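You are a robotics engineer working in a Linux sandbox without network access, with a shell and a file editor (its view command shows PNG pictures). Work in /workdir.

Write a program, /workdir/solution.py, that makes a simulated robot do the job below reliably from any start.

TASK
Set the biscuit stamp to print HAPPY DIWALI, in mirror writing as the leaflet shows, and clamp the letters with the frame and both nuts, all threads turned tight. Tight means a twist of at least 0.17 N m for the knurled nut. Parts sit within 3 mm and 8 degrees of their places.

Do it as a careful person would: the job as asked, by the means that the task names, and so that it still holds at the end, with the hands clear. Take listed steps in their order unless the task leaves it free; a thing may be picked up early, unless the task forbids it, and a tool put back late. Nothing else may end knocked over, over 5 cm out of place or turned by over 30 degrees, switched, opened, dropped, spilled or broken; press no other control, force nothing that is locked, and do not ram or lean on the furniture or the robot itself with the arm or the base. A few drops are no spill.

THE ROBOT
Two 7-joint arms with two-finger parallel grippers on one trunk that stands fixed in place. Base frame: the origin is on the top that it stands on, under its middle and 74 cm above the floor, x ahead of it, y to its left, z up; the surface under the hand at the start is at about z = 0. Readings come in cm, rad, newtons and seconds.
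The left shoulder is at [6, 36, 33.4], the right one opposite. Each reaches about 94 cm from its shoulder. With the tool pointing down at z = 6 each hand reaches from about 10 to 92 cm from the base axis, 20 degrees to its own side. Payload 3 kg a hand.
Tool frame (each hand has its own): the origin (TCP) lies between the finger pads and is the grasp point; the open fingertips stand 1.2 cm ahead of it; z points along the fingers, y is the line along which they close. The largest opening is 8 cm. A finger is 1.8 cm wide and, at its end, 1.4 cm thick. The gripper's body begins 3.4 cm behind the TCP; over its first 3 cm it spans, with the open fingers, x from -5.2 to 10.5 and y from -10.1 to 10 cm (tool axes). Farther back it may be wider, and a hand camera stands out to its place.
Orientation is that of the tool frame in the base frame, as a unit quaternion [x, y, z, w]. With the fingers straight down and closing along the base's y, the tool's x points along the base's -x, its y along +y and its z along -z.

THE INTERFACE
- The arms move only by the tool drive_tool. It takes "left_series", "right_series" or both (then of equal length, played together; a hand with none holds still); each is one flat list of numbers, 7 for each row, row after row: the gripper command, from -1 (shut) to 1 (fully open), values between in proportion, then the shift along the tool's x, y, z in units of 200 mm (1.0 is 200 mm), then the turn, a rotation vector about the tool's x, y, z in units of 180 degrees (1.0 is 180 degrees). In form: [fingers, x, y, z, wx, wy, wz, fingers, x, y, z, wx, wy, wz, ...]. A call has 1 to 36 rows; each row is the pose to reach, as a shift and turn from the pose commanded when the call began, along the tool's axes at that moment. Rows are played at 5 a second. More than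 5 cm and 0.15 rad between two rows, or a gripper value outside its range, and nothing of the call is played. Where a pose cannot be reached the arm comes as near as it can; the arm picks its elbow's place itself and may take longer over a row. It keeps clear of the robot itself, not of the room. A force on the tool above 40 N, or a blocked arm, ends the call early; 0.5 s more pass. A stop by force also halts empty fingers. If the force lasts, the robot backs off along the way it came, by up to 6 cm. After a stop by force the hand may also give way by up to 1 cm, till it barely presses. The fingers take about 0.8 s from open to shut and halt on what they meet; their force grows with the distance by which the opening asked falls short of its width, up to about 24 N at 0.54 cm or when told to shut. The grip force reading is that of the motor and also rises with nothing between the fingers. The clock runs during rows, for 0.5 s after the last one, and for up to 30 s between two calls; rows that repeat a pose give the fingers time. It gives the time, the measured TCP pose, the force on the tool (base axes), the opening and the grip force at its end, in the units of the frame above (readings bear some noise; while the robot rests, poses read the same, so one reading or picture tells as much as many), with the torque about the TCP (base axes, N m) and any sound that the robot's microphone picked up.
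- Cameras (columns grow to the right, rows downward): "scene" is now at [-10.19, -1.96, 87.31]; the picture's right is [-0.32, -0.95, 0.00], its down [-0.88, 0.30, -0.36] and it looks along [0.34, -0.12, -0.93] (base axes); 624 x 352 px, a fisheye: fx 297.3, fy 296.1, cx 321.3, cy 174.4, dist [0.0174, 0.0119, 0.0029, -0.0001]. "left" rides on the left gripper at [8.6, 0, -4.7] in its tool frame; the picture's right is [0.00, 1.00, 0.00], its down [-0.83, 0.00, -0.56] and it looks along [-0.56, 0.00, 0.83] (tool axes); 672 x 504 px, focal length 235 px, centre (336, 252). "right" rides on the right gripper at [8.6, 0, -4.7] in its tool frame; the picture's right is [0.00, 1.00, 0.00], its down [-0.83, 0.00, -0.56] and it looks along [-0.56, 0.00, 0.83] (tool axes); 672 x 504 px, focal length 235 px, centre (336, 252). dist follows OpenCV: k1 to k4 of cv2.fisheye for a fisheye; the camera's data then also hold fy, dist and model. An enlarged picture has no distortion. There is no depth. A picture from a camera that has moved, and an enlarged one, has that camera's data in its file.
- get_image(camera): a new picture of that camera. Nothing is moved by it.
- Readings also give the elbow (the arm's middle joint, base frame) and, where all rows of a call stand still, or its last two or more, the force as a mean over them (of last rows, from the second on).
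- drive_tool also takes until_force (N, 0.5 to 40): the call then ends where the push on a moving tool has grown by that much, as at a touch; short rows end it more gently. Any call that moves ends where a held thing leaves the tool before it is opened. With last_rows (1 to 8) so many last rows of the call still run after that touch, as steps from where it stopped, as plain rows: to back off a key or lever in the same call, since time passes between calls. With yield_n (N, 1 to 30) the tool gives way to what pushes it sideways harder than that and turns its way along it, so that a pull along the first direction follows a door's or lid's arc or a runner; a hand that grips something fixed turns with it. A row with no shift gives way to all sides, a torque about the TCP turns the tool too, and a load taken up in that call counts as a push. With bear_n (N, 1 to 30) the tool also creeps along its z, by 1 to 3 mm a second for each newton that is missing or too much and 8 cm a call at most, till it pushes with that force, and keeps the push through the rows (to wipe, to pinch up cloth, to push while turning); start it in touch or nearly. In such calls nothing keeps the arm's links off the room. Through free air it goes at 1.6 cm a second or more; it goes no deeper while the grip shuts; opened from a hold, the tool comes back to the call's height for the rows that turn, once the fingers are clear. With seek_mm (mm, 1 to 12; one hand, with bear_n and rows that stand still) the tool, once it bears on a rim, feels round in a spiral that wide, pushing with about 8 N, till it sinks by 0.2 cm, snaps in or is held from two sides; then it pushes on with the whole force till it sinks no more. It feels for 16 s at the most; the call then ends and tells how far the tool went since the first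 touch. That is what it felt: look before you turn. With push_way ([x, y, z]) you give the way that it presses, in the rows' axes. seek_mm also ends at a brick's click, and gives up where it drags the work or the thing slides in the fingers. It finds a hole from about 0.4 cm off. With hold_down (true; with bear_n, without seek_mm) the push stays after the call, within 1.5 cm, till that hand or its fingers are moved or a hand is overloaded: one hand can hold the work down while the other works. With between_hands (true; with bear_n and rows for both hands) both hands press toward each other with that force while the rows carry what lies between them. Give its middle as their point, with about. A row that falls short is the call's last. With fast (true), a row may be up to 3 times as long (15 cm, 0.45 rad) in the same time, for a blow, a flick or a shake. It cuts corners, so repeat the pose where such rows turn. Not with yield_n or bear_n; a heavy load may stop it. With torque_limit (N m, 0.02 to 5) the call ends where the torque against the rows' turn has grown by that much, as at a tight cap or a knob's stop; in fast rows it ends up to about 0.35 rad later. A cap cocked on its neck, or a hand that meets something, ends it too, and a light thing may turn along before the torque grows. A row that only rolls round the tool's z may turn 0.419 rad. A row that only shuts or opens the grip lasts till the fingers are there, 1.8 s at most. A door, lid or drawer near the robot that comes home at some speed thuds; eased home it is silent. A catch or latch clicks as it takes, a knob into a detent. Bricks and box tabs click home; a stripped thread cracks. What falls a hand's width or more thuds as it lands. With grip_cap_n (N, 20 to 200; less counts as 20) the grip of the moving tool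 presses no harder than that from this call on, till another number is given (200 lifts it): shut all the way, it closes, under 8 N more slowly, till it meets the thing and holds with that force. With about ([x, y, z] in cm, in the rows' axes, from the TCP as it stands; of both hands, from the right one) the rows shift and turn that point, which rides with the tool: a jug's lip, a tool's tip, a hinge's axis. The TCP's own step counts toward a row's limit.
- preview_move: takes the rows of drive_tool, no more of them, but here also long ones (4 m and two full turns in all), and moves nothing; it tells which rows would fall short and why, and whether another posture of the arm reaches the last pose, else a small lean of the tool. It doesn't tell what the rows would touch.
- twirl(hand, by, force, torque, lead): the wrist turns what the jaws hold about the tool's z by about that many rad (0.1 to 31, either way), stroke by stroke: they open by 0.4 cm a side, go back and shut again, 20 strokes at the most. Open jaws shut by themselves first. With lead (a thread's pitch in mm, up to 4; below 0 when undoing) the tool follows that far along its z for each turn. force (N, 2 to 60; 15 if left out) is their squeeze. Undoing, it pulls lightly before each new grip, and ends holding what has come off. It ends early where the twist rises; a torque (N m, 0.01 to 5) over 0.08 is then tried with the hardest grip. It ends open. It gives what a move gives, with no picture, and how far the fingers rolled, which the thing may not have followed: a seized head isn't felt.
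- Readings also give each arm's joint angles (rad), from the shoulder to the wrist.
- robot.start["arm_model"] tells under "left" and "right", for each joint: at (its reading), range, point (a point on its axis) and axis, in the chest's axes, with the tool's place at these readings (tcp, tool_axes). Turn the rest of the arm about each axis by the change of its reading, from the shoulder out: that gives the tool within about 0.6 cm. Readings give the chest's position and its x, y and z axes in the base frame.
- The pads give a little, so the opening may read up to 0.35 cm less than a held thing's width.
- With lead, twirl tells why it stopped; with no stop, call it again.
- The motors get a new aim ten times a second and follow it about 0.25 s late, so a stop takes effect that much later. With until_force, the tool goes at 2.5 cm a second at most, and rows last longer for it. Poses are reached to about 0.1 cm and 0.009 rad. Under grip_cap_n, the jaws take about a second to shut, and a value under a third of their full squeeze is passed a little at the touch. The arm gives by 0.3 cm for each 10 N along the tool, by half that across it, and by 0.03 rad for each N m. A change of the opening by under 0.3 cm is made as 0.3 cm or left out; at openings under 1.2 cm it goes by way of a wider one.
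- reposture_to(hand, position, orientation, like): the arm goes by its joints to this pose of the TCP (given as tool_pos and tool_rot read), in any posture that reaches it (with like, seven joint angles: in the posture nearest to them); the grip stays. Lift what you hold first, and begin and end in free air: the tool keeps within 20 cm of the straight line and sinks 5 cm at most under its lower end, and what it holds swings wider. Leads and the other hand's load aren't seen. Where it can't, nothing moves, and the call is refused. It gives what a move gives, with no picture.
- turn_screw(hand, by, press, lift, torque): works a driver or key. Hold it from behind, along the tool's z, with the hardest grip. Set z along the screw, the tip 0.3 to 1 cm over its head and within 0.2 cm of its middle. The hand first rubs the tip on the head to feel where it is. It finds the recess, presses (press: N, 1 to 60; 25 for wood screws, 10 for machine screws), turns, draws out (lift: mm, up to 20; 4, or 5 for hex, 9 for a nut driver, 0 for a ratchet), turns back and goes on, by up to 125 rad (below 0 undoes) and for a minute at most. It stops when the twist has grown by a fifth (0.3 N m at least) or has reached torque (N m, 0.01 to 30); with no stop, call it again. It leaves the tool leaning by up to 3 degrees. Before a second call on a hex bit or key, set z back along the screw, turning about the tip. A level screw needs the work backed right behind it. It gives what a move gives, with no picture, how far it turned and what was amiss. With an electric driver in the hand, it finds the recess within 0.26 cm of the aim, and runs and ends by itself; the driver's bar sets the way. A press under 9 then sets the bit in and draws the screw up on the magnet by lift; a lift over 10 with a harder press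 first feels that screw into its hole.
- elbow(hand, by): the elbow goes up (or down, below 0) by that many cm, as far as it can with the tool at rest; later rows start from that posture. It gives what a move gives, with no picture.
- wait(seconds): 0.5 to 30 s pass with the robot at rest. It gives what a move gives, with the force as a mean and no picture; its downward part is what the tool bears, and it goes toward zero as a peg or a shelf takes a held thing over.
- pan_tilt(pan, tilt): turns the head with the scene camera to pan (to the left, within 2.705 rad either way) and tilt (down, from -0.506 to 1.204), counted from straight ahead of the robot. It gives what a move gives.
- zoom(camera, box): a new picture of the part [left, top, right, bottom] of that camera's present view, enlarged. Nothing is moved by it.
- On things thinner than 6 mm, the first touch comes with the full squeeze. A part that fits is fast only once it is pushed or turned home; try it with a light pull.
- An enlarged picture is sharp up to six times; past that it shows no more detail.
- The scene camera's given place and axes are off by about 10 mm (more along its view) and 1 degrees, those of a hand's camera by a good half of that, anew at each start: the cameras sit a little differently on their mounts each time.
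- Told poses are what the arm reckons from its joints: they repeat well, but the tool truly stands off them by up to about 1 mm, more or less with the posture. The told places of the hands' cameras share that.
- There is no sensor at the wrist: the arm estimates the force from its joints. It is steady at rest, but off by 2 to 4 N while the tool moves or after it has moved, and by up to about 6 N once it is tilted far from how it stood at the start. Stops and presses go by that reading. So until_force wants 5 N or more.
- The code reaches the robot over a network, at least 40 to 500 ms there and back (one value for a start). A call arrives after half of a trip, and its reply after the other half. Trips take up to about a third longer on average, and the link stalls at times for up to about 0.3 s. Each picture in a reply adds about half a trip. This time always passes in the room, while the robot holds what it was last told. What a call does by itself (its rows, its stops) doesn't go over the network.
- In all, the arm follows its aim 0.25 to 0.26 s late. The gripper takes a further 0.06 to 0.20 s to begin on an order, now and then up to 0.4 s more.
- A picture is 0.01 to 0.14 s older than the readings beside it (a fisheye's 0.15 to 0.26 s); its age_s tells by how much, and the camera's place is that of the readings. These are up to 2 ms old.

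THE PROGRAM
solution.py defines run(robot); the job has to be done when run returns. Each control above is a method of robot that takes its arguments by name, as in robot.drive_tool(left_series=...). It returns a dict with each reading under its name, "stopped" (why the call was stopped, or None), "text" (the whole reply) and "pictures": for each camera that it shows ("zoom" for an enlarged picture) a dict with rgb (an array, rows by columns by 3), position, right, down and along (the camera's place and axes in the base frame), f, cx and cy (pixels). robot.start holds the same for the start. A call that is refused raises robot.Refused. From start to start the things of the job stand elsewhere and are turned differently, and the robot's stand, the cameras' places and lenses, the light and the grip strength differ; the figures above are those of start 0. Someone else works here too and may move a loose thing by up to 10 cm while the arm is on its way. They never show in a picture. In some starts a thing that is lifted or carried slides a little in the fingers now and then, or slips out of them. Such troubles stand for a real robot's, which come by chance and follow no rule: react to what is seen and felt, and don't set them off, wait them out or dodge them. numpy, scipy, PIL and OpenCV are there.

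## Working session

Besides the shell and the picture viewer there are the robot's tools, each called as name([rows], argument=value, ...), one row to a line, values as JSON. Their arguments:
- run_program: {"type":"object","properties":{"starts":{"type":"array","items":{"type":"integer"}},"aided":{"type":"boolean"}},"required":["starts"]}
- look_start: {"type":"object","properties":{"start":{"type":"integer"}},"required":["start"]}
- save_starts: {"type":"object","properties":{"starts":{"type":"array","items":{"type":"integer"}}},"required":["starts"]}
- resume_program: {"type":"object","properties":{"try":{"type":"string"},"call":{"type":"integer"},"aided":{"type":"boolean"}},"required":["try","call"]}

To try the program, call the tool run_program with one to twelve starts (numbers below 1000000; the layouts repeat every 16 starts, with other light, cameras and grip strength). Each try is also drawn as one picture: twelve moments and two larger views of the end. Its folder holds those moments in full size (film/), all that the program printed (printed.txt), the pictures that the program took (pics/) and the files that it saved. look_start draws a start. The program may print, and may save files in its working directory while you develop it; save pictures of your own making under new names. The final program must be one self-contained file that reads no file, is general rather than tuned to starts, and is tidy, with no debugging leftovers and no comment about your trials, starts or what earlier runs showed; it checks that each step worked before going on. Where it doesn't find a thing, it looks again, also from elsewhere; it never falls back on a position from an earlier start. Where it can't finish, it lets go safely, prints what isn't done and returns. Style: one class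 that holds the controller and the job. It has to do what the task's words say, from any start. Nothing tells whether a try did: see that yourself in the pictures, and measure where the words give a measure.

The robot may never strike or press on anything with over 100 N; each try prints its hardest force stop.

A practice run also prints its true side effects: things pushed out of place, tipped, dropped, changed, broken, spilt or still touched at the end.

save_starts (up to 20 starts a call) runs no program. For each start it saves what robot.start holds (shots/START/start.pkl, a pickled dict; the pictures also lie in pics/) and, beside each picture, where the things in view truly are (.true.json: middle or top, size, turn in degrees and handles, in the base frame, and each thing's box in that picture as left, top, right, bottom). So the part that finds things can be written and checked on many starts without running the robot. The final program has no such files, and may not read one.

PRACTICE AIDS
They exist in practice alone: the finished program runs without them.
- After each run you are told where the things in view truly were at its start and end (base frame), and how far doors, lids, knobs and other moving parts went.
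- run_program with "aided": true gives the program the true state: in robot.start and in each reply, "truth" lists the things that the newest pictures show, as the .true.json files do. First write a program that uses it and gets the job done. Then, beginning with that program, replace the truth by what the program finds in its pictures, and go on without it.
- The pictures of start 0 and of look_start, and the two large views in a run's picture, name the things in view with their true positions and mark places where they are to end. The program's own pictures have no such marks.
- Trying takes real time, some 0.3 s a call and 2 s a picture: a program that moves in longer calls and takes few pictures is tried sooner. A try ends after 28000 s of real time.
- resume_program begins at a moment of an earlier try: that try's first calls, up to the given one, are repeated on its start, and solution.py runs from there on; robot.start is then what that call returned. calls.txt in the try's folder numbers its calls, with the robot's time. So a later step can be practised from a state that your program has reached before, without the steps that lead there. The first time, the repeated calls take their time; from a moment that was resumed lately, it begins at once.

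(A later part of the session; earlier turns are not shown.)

View /tmp/m0.png

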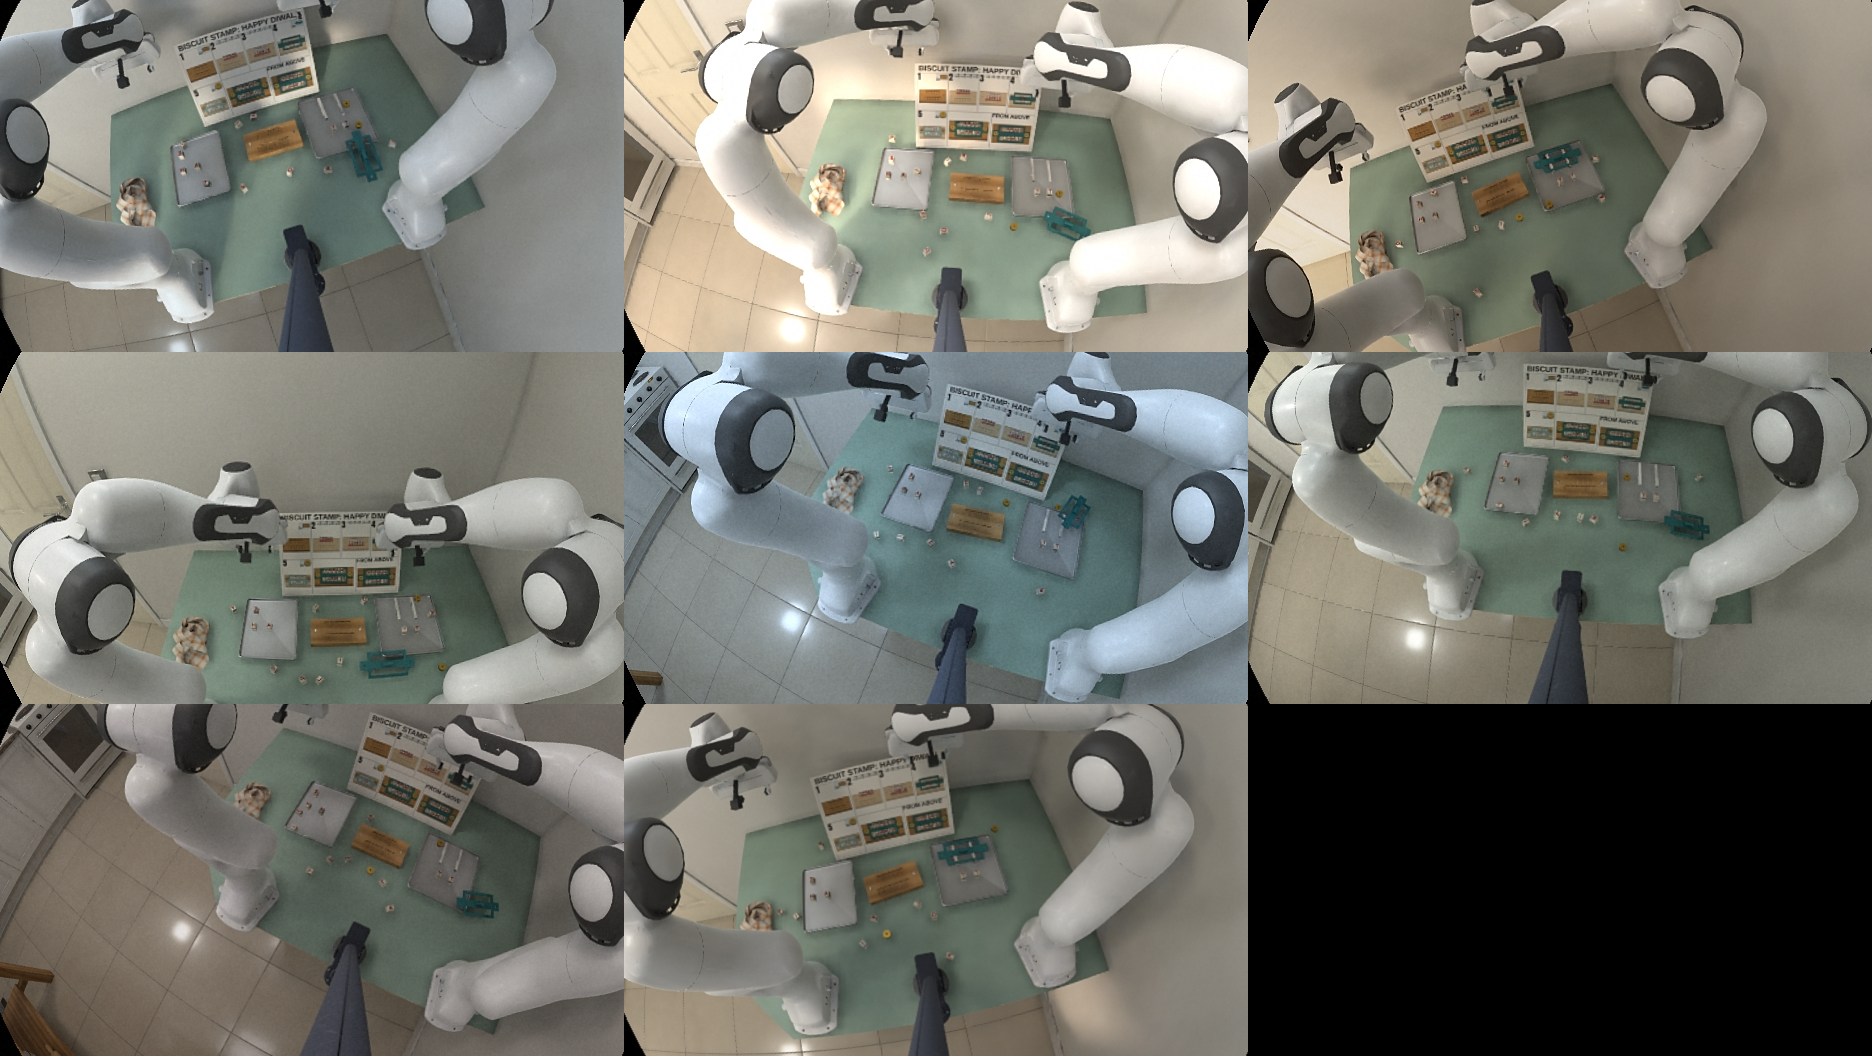

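View /tmp/m1.png

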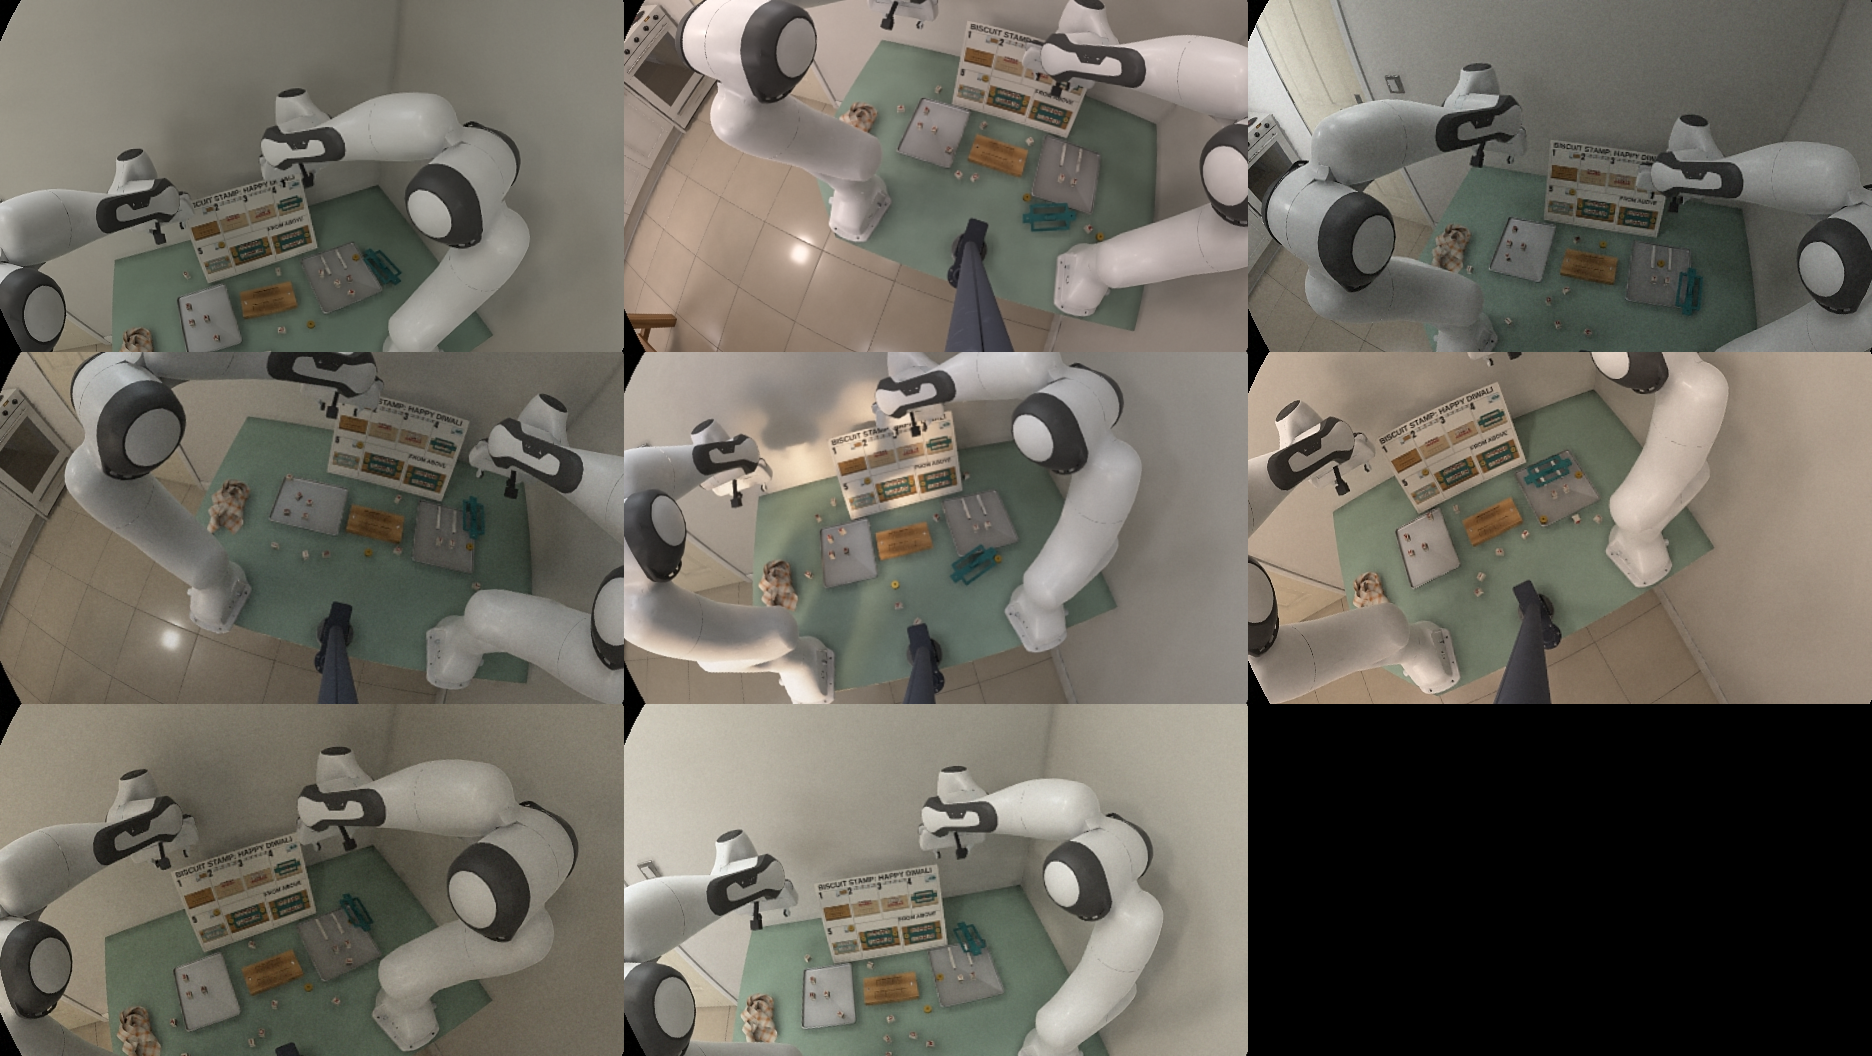

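```bash
cd /workdir; cat > /tmp/lst.py <<'E'
import json,glob,pickle
for s in range(5,16):
    seen={}
    for c in ['scene','left','right']:
        d=json.load(open(f'shots/{s}/pics/000_{c}.true.json'))
        for t in d['things']:
            seen[(t['name'],tuple(t.get('centre',t.get('top',[]))))]=t
    st=pickle.load(open(f'shots/{s}/start.pkl','rb'))
    print('---',s, st['left_tool_pos'],st['right_tool_pos'])
    out=[]
    for k in sorted(seen):
        t=seen[k]
        if 'size' not in t: print('   ',t); continue
        out.append(f"{t['name'].replace('letter ','').replace(' tile','')} {t['centre']} {t['yaw']}"+(f" tilt{t['tilt']}" if t['tilt'] else ''))
    print('; '.join(out))
E
python3 /tmp/lst.py
```

```text
--- 5 [59.38, 36.16, 29.04] [59.38, -15.57, 31.42]
    {'name': 'napkin', 'centre': [31.5, 49.3, 2.0], 'corners': [[20.7, 52.4, 0.6], [21.8, 43.7, 0.3], [40.0, 44.6, 0.2], [39.0, 52.4, 4.4]], 'top_z': 6.9, 'own_corners': [[32.4, 50.7, 0.1], [21.8, 43.7, 0.3], [21.5, 53.3, 0.8], [31.9, 46.8, 5.4]], 'lies_open': 0.19}
frame tray [38.8, -23.8, 0.8] -90.0; knurled nut [18.1, -15.0, 0.5] 70.0; knurled nut [43.0, -16.3, 0.9] -36.0; d [48.7, 5.2, 1.2] -34.0; e [44.8, 25.6, 1.6] -93.0; l [46.2, -43.1, 1.2] 40.0; p [41.7, 39.5, 1.2] -9.0; t [36.0, -26.0, 1.6] -90.0; tray [38.3, 20.8, 0.7] -93.0; stamp block [38.5, -0.6, 1.9] -87.0; stamp leaflet [62.4, -0.5, 13.3] -92.0; teal frame [26.9, -36.7, 1.8] 86.0 tilt7
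--- 6 [51.74, 42.87, 29.93] [52.78, -6.62, 30.11]
    {'name': 'napkin', 'centre': [31.5, 54.3, 2.0], 'corners': [[20.6, 57.4, 0.6], [21.8, 48.7, 0.3], [39.9, 49.6, 0.2], [39.0, 57.4, 4.4]], 'top_z': 6.9, 'own_corners': [[32.4, 55.7, 0.1], [21.8, 48.7, 0.3], [21.5, 58.3, 0.8], [31.9, 51.8, 5.4]], 'lies_open': 0.19}
frame tray [38.8, -18.8, 0.8] -90.0; knurled nut [47.8, -13.7, 0.9] -145.0; a [40.1, 28.9, 1.6] -89.0; d [36.2, 35.6, 1.6] 169.0; e [46.2, 34.2, 1.6] -89.0; h [40.0, 34.1, 1.6] -89.0; p [45.6, 12.2, 1.2] 60.0; t [36.0, -21.0, 1.6] -90.0; tray [40.1, 28.9, 0.7] -89.0; y [36.0, -16.6, 1.6] -90.0; stamp block [36.8, 5.2, 1.9] -90.0; stamp leaflet [63.3, 4.2, 13.3] -91.0; teal frame [32.6, -33.5, 1.7] -70.0 tilt6
--- 7 [55.62, 40.93, 31.23] [54.91, -10.84, 31.05]
frame tray [33.8, -18.8, 0.8] -90.0; knurled nut [17.4, 10.0, 0.5] 43.0; knurled nut [47.4, -32.3, 0.5] -14.0; a [22.9, 13.2, 1.2] 153.0; a [33.8, 27.7, 1.6] -90.0; e [40.0, 32.9, 1.6] -90.0; h [33.8, 32.9, 1.6] -90.0; i [15.5, 17.5, 1.2] 127.0; i [28.2, 39.0, 1.2] 123.0; p [30.8, 45.1, 1.2] 24.0; p [53.8, 29.7, 1.2] -81.0; tray [33.8, 27.7, 0.7] -90.0; w [7.0, -6.9, 1.2] 142.0; stamp block [33.7, 5.7, 1.9] -81.0; stamp leaflet [57.1, 3.6, 13.3] -87.0; teal frame [39.8, -18.8, 2.3] -90.0
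--- 8 [57.11, 19.81, 27.17] [57.02, -21.95, 32.95]
knurled nut [26.0, -13.0, 0.5] 92.0; knurled nut [43.3, -37.1, 0.9] -52.0; a [30.8, 16.5, 1.6] -100.0; a [38.4, 18.4, 1.6] -88.0; d [57.7, 23.1, 1.2] -61.0; e [44.4, 23.8, 1.6] -88.0; h [38.2, 23.6, 1.6] -88.0; i [21.0, 2.4, 1.2] -8.0; i [48.4, -9.5, 1.2] 83.0; l [41.7, -23.1, 1.6] 77.0; p [22.8, 11.5, 1.2] -5.0; p [27.1, -3.8, 1.2] 163.0; w [30.7, -29.1, 1.6] -34.0; stamp block [38.7, -3.0, 1.9] -96.0; stamp leaflet [62.3, -5.1, 13.3] -89.0; teal frame [36.0, -44.2, 1.4] -169.0 tilt8
--- 9 [50.2, 36.91, 30.64] [47.75, -8.27, 24.61]
frame tray [33.8, -23.8, 0.8] -90.0; knurled nut [16.4, -39.0, 0.5] -166.0; knurled nut [21.3, -12.2, 0.5] -117.0; a [33.8, 22.7, 1.6] -90.0; e [40.0, 27.9, 1.6] -90.0; h [33.8, 27.9, 1.6] -90.0; i [40.7, -8.6, 1.2] -47.0; i [50.5, 27.3, 1.2] -105.0; l [41.2, 7.8, 1.2] -121.0; p [38.2, 36.9, 1.2] -161.0; t [31.0, -26.0, 1.6] -90.0; w [17.6, -34.3, 1.2] 146.0; y [31.0, -21.6, 1.6] -90.0; stamp block [31.8, 0.2, 1.9] -90.0; stamp leaflet [56.3, 0.1, 13.3] -89.0; teal frame [17.3, -20.8, 1.5] 110.0 tilt7
--- 10 [47.31, 36.17, 34.58] [51.28, -14.18, 25.33]
knurled nut [42.7, -18.8, 0.9] 172.0; knurled nut [46.6, 2.1, 0.5] -56.0; a [33.6, 32.6, 1.6] 124.0; a [39.0, 28.7, 1.6] -89.0; d [22.1, 15.1, 1.2] 99.0; h [38.9, 33.9, 1.6] -89.0; i [12.3, 25.1, 1.2] -30.0; i [25.6, 43.8, 1.2] -84.0; l [26.8, 10.6, 1.2] 47.0; p [15.3, 10.5, 1.2] -53.0; p [46.3, 11.3, 1.2] -135.0; w [14.8, 1.4, 1.2] 159.0; y [36.0, -16.6, 1.6] -90.0; stamp block [36.8, 5.2, 1.9] -90.0; stamp leaflet [62.7, 4.5, 13.3] -89.0; teal frame [33.6, -29.1, 2.1] -6.0
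--- 11 [52.32, 12.45, 31.87] [44.76, -33.12, 28.33]
frame tray [38.8, -28.8, 0.8] -90.0; knurled nut [26.8, -4.4, 0.5] 17.0; knurled nut [36.9, -38.0, 0.9] 117.0; a [38.8, 17.7, 1.6] 0.0; a [46.9, 27.1, 1.6] -5.0; d [29.5, -13.4, 1.2] -13.0; l [23.6, -41.1, 1.2] 171.0; p [23.0, 8.0, 1.2] -157.0; p [40.5, 21.8, 1.6] -124.0; t [36.0, -31.0, 1.6] -90.0; tray [38.8, 17.7, 0.7] 0.0; w [48.4, -10.9, 1.2] -112.0; y [36.0, -26.6, 1.6] -90.0; stamp block [36.8, -4.8, 1.9] -90.0; stamp leaflet [62.5, -5.9, 13.3] -92.0; teal frame [48.5, -39.0, 2.1] -179.0
--- 12 [54.68, 42.38, 24.68] [60.64, -11.54, 28.37]
    {'name': 'napkin', 'centre': [31.5, 44.3, 2.0], 'corners': [[20.7, 47.4, 0.6], [21.8, 38.7, 0.3], [40.0, 39.6, 0.2], [39.0, 47.4, 4.4]], 'top_z': 6.9, 'own_corners': [[32.4, 45.7, 0.1], [21.8, 38.7, 0.3], [21.5, 48.3, 0.8], [31.9, 41.8, 5.4]], 'lies_open': 0.19}
frame tray [38.8, -28.8, 0.8] -90.0; knurled nut [23.5, 3.8, 0.5] -61.0; a [55.3, 27.2, 1.2] 115.0; d [33.4, 31.9, 1.2] 146.0; e [45.0, 22.9, 1.6] -90.0; h [38.8, 22.9, 1.6] -90.0; i [60.9, 20.7, 1.2] -97.0; l [59.3, -30.6, 1.2] 16.0; p [16.4, 4.1, 1.2] -4.0; p [46.7, 18.4, 1.6] 24.0; tray [38.8, 17.7, 0.7] -90.0; w [43.8, -14.8, 1.2] 124.0; stamp block [37.9, -2.1, 1.9] -90.0; stamp leaflet [62.0, -5.8, 13.3] -88.0; teal frame [23.5, -22.0, 1.6] 110.0 tilt8
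--- 13 [50.98, 30.16, 28.85] [63.14, -23.01, 34.48]
    {'name': 'napkin', 'centre': [26.5, 49.3, 2.0], 'corners': [[15.7, 52.4, 0.6], [16.8, 43.7, 0.3], [35.0, 44.6, 0.2], [34.0, 52.4, 4.4]], 'top_z': 6.9, 'own_corners': [[27.4, 50.7, 0.1], [16.8, 43.7, 0.3], [16.5, 53.3, 0.8], [26.9, 46.8, 5.4]], 'lies_open': 0.19}
frame tray [33.8, -23.8, 0.8] -90.0; knurled nut [24.7, -14.7, 0.9] 159.0; a [34.6, 24.1, 1.6] -90.0; d [43.9, 19.0, 1.6] -98.0; e [40.8, 29.3, 1.6] -90.0; h [34.6, 29.3, 1.6] -90.0; i [16.9, 10.4, 1.2] -143.0; i [42.1, 9.5, 1.2] 80.0; l [16.8, -29.8, 1.2] -70.0; p [13.1, 13.1, 1.2] 11.0; tray [34.6, 24.1, 0.7] -90.0; w [20.1, -23.9, 0.8] -2.0 tilt90; stamp block [31.8, 0.2, 1.9] -90.0; stamp leaflet [57.4, 1.9, 13.3] -90.0; teal frame [39.8, -23.8, 2.3] -90.0
--- 14 [61.27, 11.99, 33.09] [48.41, -32.96, 31.87]
knurled nut [22.8, -13.3, 0.5] 110.0; knurled nut [38.7, -36.7, 0.9] -171.0; a [27.0, 30.5, 1.2] -106.0; a [34.1, 17.8, 1.6] -90.0; d [14.9, 4.9, 1.2] 69.0; h [34.1, 23.0, 1.6] -90.0; i [13.1, 8.7, 1.2] -100.0; i [15.6, 29.4, 1.2] 172.0; l [25.0, -28.5, 1.6] 160.0; p [21.6, -1.8, 1.2] 56.0; p [44.0, -2.0, 1.2] 141.0; w [15.0, -18.9, 1.2] -65.0; y [31.0, -26.6, 1.6] -90.0; stamp block [31.8, -4.8, 1.9] -90.0; stamp leaflet [57.2, -6.3, 13.3] -91.0; teal frame [41.2, -40.1, 2.0] 178.0 tilt17
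--- 15 [50.24, 36.44, 31.48] [63.42, -20.23, 32.9]
knurled nut [28.0, -3.8, 0.5] 24.0; knurled nut [38.4, -10.2, 0.9] 74.0; a [30.4, 23.9, 1.6] 145.0; a [38.5, 28.6, 1.6] -90.0; d [20.1, 2.1, 1.2] -24.0; e [44.7, 33.8, 1.6] -90.0; h [38.5, 33.8, 1.6] -90.0; i [47.7, 12.5, 1.2] 150.0; i [54.6, 36.3, 1.2] 50.0; l [20.3, 10.0, 1.2] -56.0; p [14.9, 10.4, 1.2] -103.0; p [26.7, 8.1, 1.2] -160.0; tray [38.5, 28.6, 0.7] -90.0; w [16.3, -2.3, 1.2] -10.0; stamp block [37.4, 6.7, 1.9] -92.0; teal frame [51.7, -24.0, 1.9] -174.0 tilt8
```

```bash
mkdir -p /workdir/dev; cd /workdir; cat > dev/base.py <<'E'
import time, pickle, json
import numpy as np, cv2
from scipy.spatial.transform import Rotation as Rot

def down(yaw, pitch=0.0):
    """tool straight down, turned by yaw (deg) about base z; yaw 0 = quaternion [0,1,0,0]"""
    return Rot.from_euler('z', yaw, degrees=True) * Rot.from_quat([0,1,0,0]) * Rot.from_euler('y', pitch, degrees=True)

class Ctl:
    def __init__(s, robot):
        s.r=robot; s.last=robot.start
        s.cmd={h:(np.array(s.last[h+'_tool_pos'],float),Rot.from_quat(s.last[h+'_tool_rot'])) for h in('left','right')}
        s.g={'left':1.0,'right':1.0}
        s.n=0
    def pose(s,h):
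        return np.array(s.last[h+'_tool_pos'],float),Rot.from_quat(s.last[h+'_tool_rot'])
    def move(s,h,p=None,R=None,g=None,step=4.0,rstep=0.13,hold=0,**kw):
        p0,R0=s.cmd[h]
        p=p0 if p is None else np.array(p,float); R=R0 if R is None else R
        if g is not None: s.g[h]=g
        rv=(R0.inv()*R).as_rotvec(); d=p-p0
        n=max(1,int(np.ceil(max(np.linalg.norm(d)/step,np.linalg.norm(rv)/rstep))))
        k=0
        while k<n:
            m=min(n-k,36-hold)
            pa,Ra=p0+d*k/n,R0*Rot.from_rotvec(rv*k/n)
            rows=[]
            for i in list(range(k+1,k+m+1))+([n]*hold if k+m==n else []):
                pi,Ri=p0+d*i/n,R0*Rot.from_rotvec(rv*i/n)
                rows+= [s.g[h]]+list(Ra.inv().apply(pi-pa)/20)+list((Ra.inv()*Ri).as_rotvec()/np.pi)
            t=time.time()
            s.last=s.r.drive_tool(**{h+'_series':[float(x) for x in rows]},**kw)
            k+=m
            if s.last['stopped']: break
        s.cmd[h]=(p,R)
        pp,RR=s.pose(h)
        print(h,'->',np.round(p,2),'at',pp,'rot err',round((RR.inv()*R).magnitude(),4),'F',s.last[h+'_force'],'w',s.last[h+'_gripper_width'],'stop',s.last['stopped'],'pics',list(s.last.get('pictures',{})),'t',s.last['time_s'])
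        if s.last['stopped']: s.cmd[h]=(pp,RR)
        return s.last
    def pic(s,cam,name,box=None):
        o=s.r.get_image(camera=cam) if box is None else s.r.zoom(camera=cam,box=box)
        p=o['pictures'][cam if box is None else 'zoom']
        pickle.dump({'pic':p,'truth':o.get('truth'),'read':{k:v for k,v in s.last.items() if k not in('pictures','truth')}},open(name+'.pkl','wb'))
        return p
E
cat dev/base.py > solution.py; cat >> solution.py <<'E'
def run(robot):
    c=Ctl(robot)
    o=robot.pan_tilt(pan=0,tilt=1.1); print(o['text'], o.keys())
    o=robot.zoom(camera='scene',box=[240,40,400,150]); print(o['text'], {k:(v.shape if k=='rgb' else v) for k,v in o['pictures']['zoom'].items()})
    o=c.move('left',[40,30,30]); print(o['text'])
    c.move('right',[40,-23,30])
    c.pic('scene','s0')
    c.pic('scene','s1',[260,130,364,189])
    # leaflet
    c.move('right',[38,-2,24],down(0,-0))
    c.pic('right','r0')
    c.move('right',[38,-2,24],down(0,34))
    c.pic('right','r1')
    c.move('right',[38,-2,24],down(0,-34))
    c.pic('right','r2')
    c.move('right',[38,-2,12],down(0,-34))
    c.pic('right','r3')
    c.move('right',[38,-2,12],down(0,0))
    c.pic('right','r4')
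    c.move('right',[38,-2,25],down(0,0))
    print(c.last['text'])
E
```

```text
(no output)
```

run_program(starts=[0], aided=true)

```text
start 0: the program ran to its end; ended at 19 s after 17 calls; force stops 0; side effects: none; picture: runs/002_start0/film.png
truly, at the start (base frame, cm): stamp block middle [38.3, -1.8, 1.9], turned -90.0 degrees; letter h tile middle [37.4, 29.3, 1.6], turned -90.0 degrees; letter a tile middle [49.2, 2.1, 1.2], turned -8.0 degrees; letter p tile middle [30.5, 22.1, 1.6], turned -21.0 degrees; letter y tile middle [36.0, -21.6, 1.6], turned -90.0 degrees; letter d tile middle [26.2, -4.2, 1.2], turned 49.0 degrees; letter i tile middle [47.0, 28.2, 1.6], turned 136.0 degrees; letter a tile middle [37.4, 24.1, 1.6], turned -90.0 degrees; letter l tile middle [25.0, -38.0, 1.2], turned -32.0 degrees; letter i tile middle [48.3, 7.8, 1.2], turned 30.0 degrees; teal frame middle [23.9, -27.5, 1.7], turned -1.0 degrees; knurled nut middle [44.1, -29.2, 0.9], turned -140.0 degrees; letter e tile middle [43.6, 29.3, 1.6], turned -90.0 degrees; stamp leaflet middle [62.1, -1.2, 13.3], turned -89.0 degrees; letter tray middle [37.4, 24.1, 0.7], turned -90.0 degrees; frame tray middle [38.8, -23.8, 0.8], turned -90.0 degrees
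truly, at the end (base frame, cm): stamp block middle [38.3, -1.8, 1.9], turned -90.0 degrees; letter h tile middle [37.4, 29.3, 1.6], turned -90.0 degrees; letter a tile middle [49.2, 2.1, 1.2], turned -8.0 degrees; letter p tile middle [30.5, 22.1, 1.6], turned -21.0 degrees; letter p tile middle [25.6, 11.0, 1.2], turned 112.0 degrees; letter y tile middle [36.0, -21.6, 1.6], turned -90.0 degrees; letter d tile middle [26.2, -4.2, 1.2], turned 49.0 degrees; letter i tile middle [47.0, 28.2, 1.6], turned 136.0 degrees; letter w tile middle [23.0, -15.3, 1.2], turned 172.0 degrees; letter a tile middle [37.4, 24.1, 1.6], turned -90.0 degrees; letter l tile middle [25.0, -38.0, 1.2], turned -32.0 degrees; letter i tile middle [48.3, 7.8, 1.2], turned 30.0 degrees; teal frame middle [23.9, -27.5, 1.7], turned -1.0 degrees; knurled nut middle [44.1, -29.2, 0.9], turned -140.0 degrees; knurled nut middle [35.0, -30.1, 0.9], turned -152.0 degrees; letter e tile middle [43.6, 29.3, 1.6], turned -90.0 degrees
e_s': 0.226, 'rgb': (624, 624, 3)}
left -> [40. 30. 30.] at [39.99 30.05 30.  ] rot err 0.006 F [0.2, 1.5, 0.1] w 7.99 stop None pics [] t 3.1
time_s: 3.1
left_tool_pos: [39.99, 30.05, 30.0]
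left_tool_rot: [0.0, 1.0, 0.0, 0.003]
left_force: [0.2, 1.5, 0.1]
left_torque: [-0.01, -0.09, 0.07]
left_gripper_width: 7.99
left_gripper_force: 0.0
left_joint angles: [0.117, -0.609, 0.056, 2.74, 0.037, 1.005, 0.143]
left_elbow: [-5.29, 36.89, 64.0]
right_tool_pos: [58.67, -23.0, 31.15]
right_tool_rot: [0.0, 1.0, 0.0, 0.0]
right_force: [0.2, 1.0, 0.2]
right_torque: [-0.19, -0.1, 0.1]
right_gripper_width: 7.99
right_gripper_force: 0.2
right_joint angles: [0.161, 0.005, 0.082, 2.117, 0.0, 1.019, 0.243]
right_elbow: [14.2, -34.01, 65.0]
left joints allow a turn about the tool's z of: [4.712, -2.793]
chest position: [0.01, -0.0, 33.42]
chest axes: [[1.0, 0.0, 0.0], [0.0, 1.0, 0.0], [0.0, 0.0, 1.0]]
head pan, tilt: [0.0, 1.1]
right -> [ 40. -23.  30.] at [ 39.98 -23.02  29.91] rot err 0.002 F [-2.1, 3.3, 2.2] w 7.99 stop None pics [] t 4.9
right -> [38. -2. 24.] at [38.05 -2.06 24.02] rot err 0.0 F [-0.8, 1.6, 0.0] w 7.99 stop None pics [] t 7.9
right -> [38. -2. 24.] at [38.03 -2.   24.05] rot err 0.0054 F [-1.1, 2.7, 0.5] w 7.99 stop None pics [] t 10.5
right -> [38. -2. 24.] at [38.01 -1.98 24.05] rot err 0.0024 F [-2.1, 2.2, 0.5] w 7.99 stop None pics [] t 13.3
right -> [38. -2. 12.] at [37.95 -2.01 12.02] rot err 0.0024 F [-2.5, 1.6, 2.6] w 7.99 stop None pics [] t 15.4
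right -> [38. -2. 12.] at [38.   -1.96 12.01] rot err 0.0045 F [-3.3, 2.3, 1.0] w 7.99 stop None pics [] t 17.2
right -> [38. -2. 25.] at [37.93 -1.96 25.02] rot err 0.0028 F [-2.5, 2.1, -1.5] w 7.99 stop None pics [] t 18.9
time_s: 18.9
left_tool_pos: [39.98, 30.0, 29.99]
left_tool_rot: [0.0, 1.0, 0.0, 0.0]
left_force: [0.7, 0.6, 0.6]
left_torque: [0.01, -0.11, 0.13]
left_gripper_width: 7.99
left_gripper_force: 0.1
left_joint angles: [0.117, -0.607, 0.056, 2.737, 0.038, 1.011, 0.143]
left_elbow: [-5.19, 36.88, 64.08]
right_tool_pos: [37.93, -1.96, 25.02]
right_tool_rot: [0.001, 1.0, -0.001, 0.0]
right_force: [-2.5, 2.1, -1.5]
right_torque: [-0.23, -0.38, 0.08]
right_gripper_width: 7.99
right_gripper_force: 0.1
right_joint angles: [-1.6, 0.171, 2.421, 2.445, -0.155, 0.833, 0.934]
right_elbow: [11.5, -35.4, 65.61]
right joints allow a turn about the tool's z of: [1.222, -5.236]
chest position: [0.01, -0.0, 33.42]
chest axes: [[1.0, 0.0, 0.0], [0.0, 1.0, 0.0], [0.0, 0.0, 1.0]]
head pan, tilt: [0.0, 1.1]
```

```bash
cd /workdir; ls -R runs/002_start0; head -c 2500 runs/002_start0/printed.txt; cat runs/002_start0/calls.txt
```

```text
runs/002_start0:
calls.txt
film
film.png
pics
printed.txt
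r0.pkl
r1.pkl
r2.pkl
r3.pkl
r4.pkl
s0.pkl
s1.pkl
solution.py

runs/002_start0/film:
00_0s.png
01_0s.png
02_5s.png
03_5s.png
04_5s.png
05_10s.png
06_10s.png
07_16s.png
08_16s.png
09_16s.png
10_19s.png
11_19s.png

runs/002_start0/pics:
000_left.json
000_left.png
000_right.json
000_right.png
000_scene.json
000_scene.png
002_zoom.json
002_zoom.png
005_scene.json
005_scene.png
006_zoom.json
006_zoom.png
008_right.json
008_right.png
011_right.json
011_right.png
013_right.json
013_right.png
015_right.json
015_right.png
018_right.json
018_right.png
time_s: 1.3
left_tool_pos: [58.9, 31.44, 28.36]
left_tool_rot: [0.0, 1.0, 0.0, 0.0]
left_force: [0.2, 0.0, 0.1]
left_torque: [0.0, 0.01, 0.0]
left_gripper_width: 7.99
left_gripper_force: 0.1
left_joint angles: [0.072, 0.003, 0.014, 2.196, 0.0, 0.941, 0.087]
left_elbow: [14.4, 35.3, 65.0]
right_tool_pos: [58.67, -22.99, 31.16]
right_tool_rot: [0.0, 1.0, 0.0, 0.0]
right_force: [0.1, -0.1, 0.0]
right_torque: [0.01, 0.0, -0.03]
right_gripper_width: 7.99
right_gripper_force: 0.0
right_joint angles: [0.161, 0.005, 0.082, 2.117, 0.0, 1.019, 0.243]
right_elbow: [14.2, -34.01, 65.0]
chest position: [0.01, -0.0, 33.42]
chest axes: [[1.0, 0.0, 0.0], [0.0, 1.0, 0.0], [0.0, 0.0, 1.0]]
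head pan, tilt: [-0.002, 1.1] dict_keys(['stopped', 'text', 'time_s', 'left_tool_pos', 'left_tool_rot', 'left_force', 'left_torque', 'left_gripper_width', 'left_gripper_force', 'left_joint angles', 'left_elbow', 'right_tool_pos', 'right_tool_rot', 'right_force', 'right_torque', 'right_gripper_width', 'right_gripper_force', 'right_joint angles', 'right_elbow', 'chest position', 'chest axes', 'head pan, tilt', 'truth', 'pictures'])
3.56 times; it has an f, cx and cy of its own {'position': array([-9.01, -0.  , 87.97]), 'right': array([-9.e-04, -1.e+00,  0.e+00]), 'down': array([-8.911e-01,  8.000e-04, -4.538e-01]), 'along': array([ 4.538e-01, -4.000e-04, -8.911e-01]), 'f': 1057.3, 'cx': 317.3, 'cy': 618.9, 'age_s': 0.226, 'rgb': (624, 624, 3)}
left -> [40. 30. 30.] at [39.99 30.05 30.  ] rot err 0.006 F [0.2, 1.5, 0.1] w 7.99 stop None pics [] t 3.1
time_s: 3.1
left_tool_pos: [39.99, 30.05, 30.0]
left_tool_rot: [0.0, 1.0, 0.0, 0.003]
left_force: [0.2, 1.5, 0.1]
left_torque: [-0.01, -0.09, 0.07]
left_gripper_width: 7.99
left_gripper_force: 0.0
left_joint angles: [0.117, -0.609, 0.056, 2.74, 0.037, 1.005, 0.143]
left_elbow: [-5.29, 36.89, 64.0]
right_tool_pos: [58.67, -23.0, 31.15]
right_tool_rot: [0.0, 1.0, 0.0, 0.0]
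right_force: [0.2, 1.0, 0.2]
right_torque: [-0.19, -0.1, 0.1]
right_gripper_width: 7.99
right_gripper_force: 0.2
right_joint angles: [0.161, 0.005, 0.082, 2.117, 0.0, 1.019, 0.243]
right_elbow: [14.2, -34.01, 65.0]
left joints allow a turn about the tool's z of: [4.712, -2.793]
chest position: [0.01, -0.0, 33.42]
chest axes: [[1.0, 0.0, 0.0], [0.0, 1.0, 0.0], [0.0, 0.0, 1.0]]
head pan, tilt: [0.0, 1.1]
right -> [ 40. -23.  30.] at [ 39.98 -23.02  29.91] rot err 0.002 F [-2.1, 3.3, 2.2] w 7.99 stop None pics [] t 4.9
right -> [38. -2. 24.] at [38.05 -2.06 24.02] rot err 0.0 F [-01 1.3 s pan_tilt
2 1.4 s zoom
3 3.1 s drive_tool
4 4.9 s drive_tool
5 5.0 s get_image
6 5.2 s zoom
7 7.9 s drive_tool
8 8.0 s get_image
9 10.5 s drive_tool
10 10.6 s get_image
11 13.3 s drive_tool
12 13.4 s get_image
13 15.4 s drive_tool
14 15.6 s get_image
15 17.2 s drive_tool
16 17.4 s get_image
17 18.9 s drive_tool
```

View /workdir/runs/002_start0/film.png

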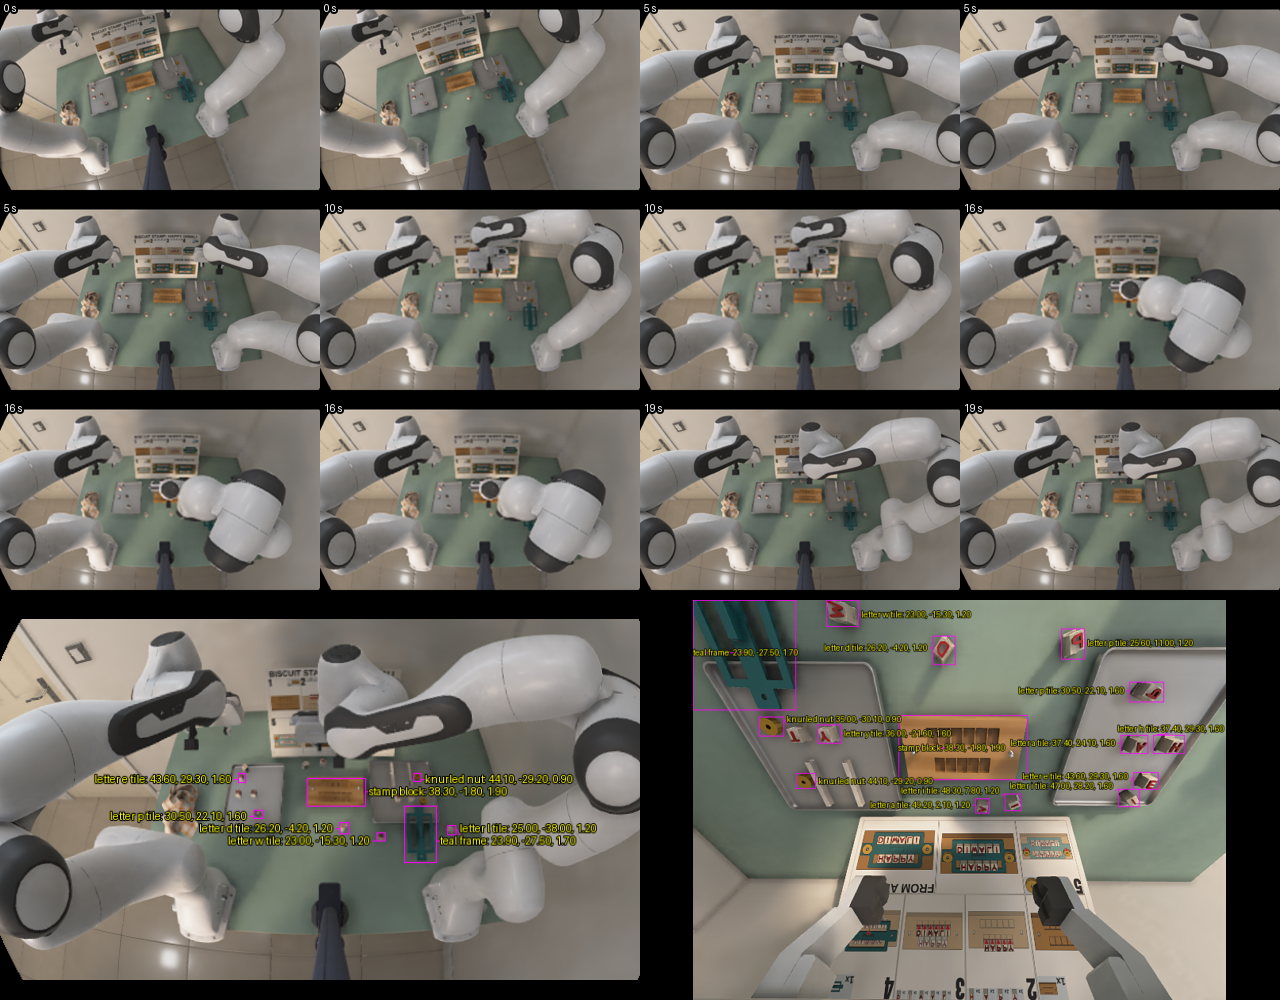

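View /workdir/runs/002_start0/pics/002_zoom.png

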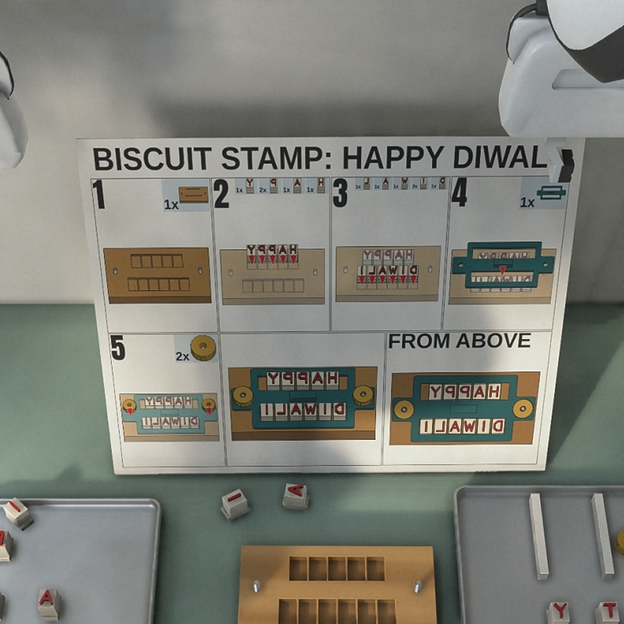

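View /workdir/runs/002_start0/pics/006_zoom.png

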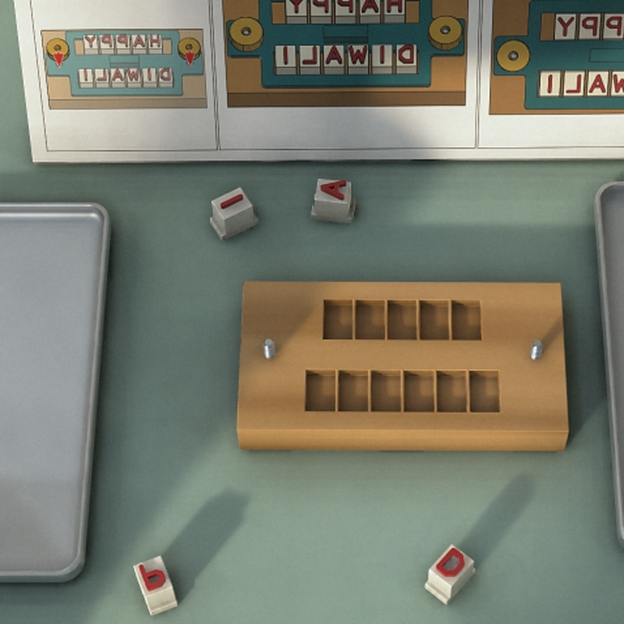

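```bash
cd /workdir/runs/002_start0/pics; python3 -c "
from PIL import Image
W=Image.new('RGB',(672*2,504*2))
for i,n in enumerate(['011','013','015','018']):
    W.paste(Image.open(n+'_right.png'),((i%2)*672,(i//2)*504))
W.save('/tmp/m.png')"; cat 006_zoom.json
```

```text
{"position": [-9.01, -0.0, 87.97], "right": [-0.0009, -1.0, 0.0], "down": [-0.8911, 0.0008, -0.4538], "along": [0.4538, -0.0004, -0.8911], "f": 1752.4, "cx": 368.6, "cy": 402.2, "age_s": 0.222}
```

View /tmp/m.png

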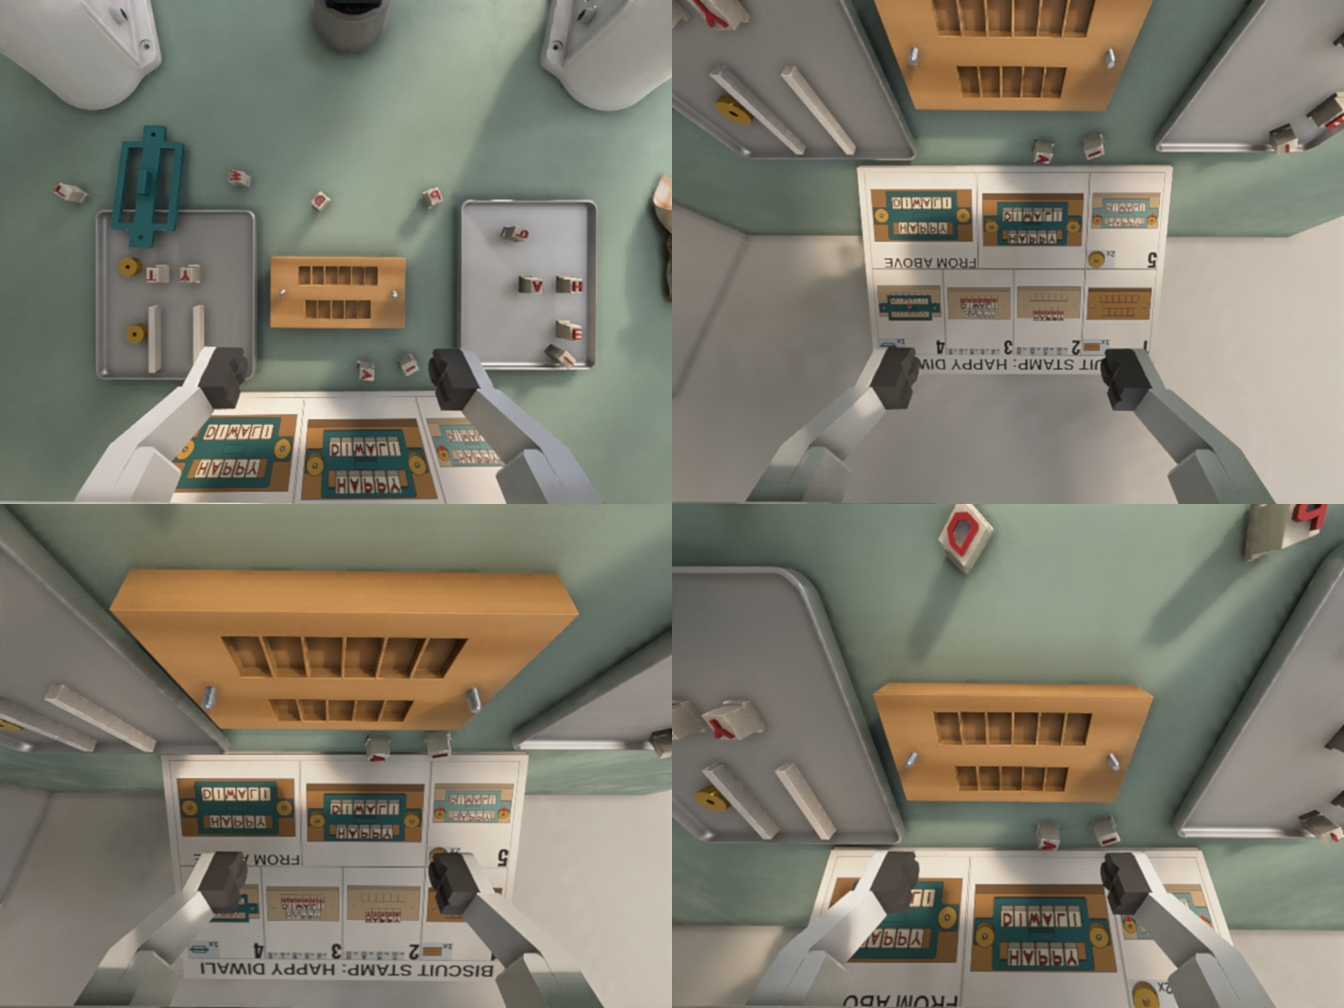

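```bash
cd /workdir; cat >> dev/base.py <<'E'
    def campose(s,h):
        p,R=s.pose(h)
        M=R.as_matrix()
        return p+M@np.array([8.6,0,-4.7]), M@np.array([0,1,0]), M@np.array([-0.8279,0,-0.5608]), M@np.array([-0.5608,0,0.8279])
    def zoom_at(s,h,pt,name,z=6):
        c,r,d,a=s.campose(h); v=np.array(pt)-c
        u=336+235*(v@r)/(v@a); w=252+235*(v@d)/(v@a)
        hw=336/z; 
        u=np.clip(u,hw,672-hw); w=np.clip(w,hw,504-hw)
        return s.pic(h,name,[int(u-hw),int(w-hw),int(u+hw),int(w+hw)])
E
cat dev/base.py > solution.py; cat >> solution.py <<'E'
def run(robot):
    c=Ctl(robot)
    o=robot.pan_tilt(pan=0,tilt=1.1)
    c.move('left',[40,35,30])
    c.move('right',[40,-30,30])
    c.pic('scene','leaf1',[275,60,335,120])
    c.pic('scene','leaf2',[320,60,380,120])
    c.move('right',[36,-2,24],down(0,0))
    c.zoom_at('right',[50+8,-12,8],'leaf3',z=4)
    c.zoom_at('right',[50+8,-1,8],'leaf4',z=4)
    # block from above
    c.move('right',[44,-1.8,14],down(0,20))
    c.zoom_at('right',[38.3,-1.8,3],'b0',z=1.8)
    c.zoom_at('right',[38.3,-5.8,3],'b1',z=4)
    c.zoom_at('right',[38.3,2.2,3],'b2',z=4)
    c.move('right',[36,-1.8,8],down(0,0))
    c.zoom_at('right',[38.3,-1.8,3],'b3',z=1.5)
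    c.zoom_at('right',[38.3,-9,3],'b4',z=5)
    # tile d
    c.move('right',[26.2,-4.2,8],down(0,0))
    c.move('right',[26.2,-4.2,4],down(49,0))
    c.zoom_at('right',[26.2,-4.2,1.5],'d0',z=4)
    c.move('right',[26.2,-4.2,4],down(-41,0))
    c.zoom_at('right',[26.2,-4.2,1.5],'d1',z=4)
    c.move('right',[26.2,-4.2,10],down(-41,0))
    c.move('right',[30.2,-4.2,8],down(0,20))
    c.zoom_at('right',[26.2,-4.2,1.5],'d2',z=6)
    # frame
    c.move('right',[30,-27.5,14],down(0,0))
    c.zoom_at('right',[23.9,-27.5,1.7],'f0',z=1.8)
    c.move('right',[23.9,-24,8],down(90,0))
    c.zoom_at('right',[23.9,-27.5,1.7],'f1',z=1.5)
    c.zoom_at('right',[23.9,-27.5,1.7],'f2',z=4)
    c.move('right',[23.9,-24,14],down(0,0))
    c.move('right',[44.1,-29.2,14],down(0,0))
    c.move('right',[44.1,-29.2,5],down(0,0))
    c.zoom_at('right',[44.1,-29.2,1],'n0',z=6)
    c.zoom_at('right',[35,-30.1,1],'n1',z=6)
    c.zoom_at('right',[44.1,-29.2,5],'g0',z=1.5)
    c.move('right',g=-1,hold=5)
    c.zoom_at('right',[44.1,-29.2,5],'g1',z=3)
    c.move('right',[44.1,-29.2,15],down(0,0))
E
```

```text
(no output)
```

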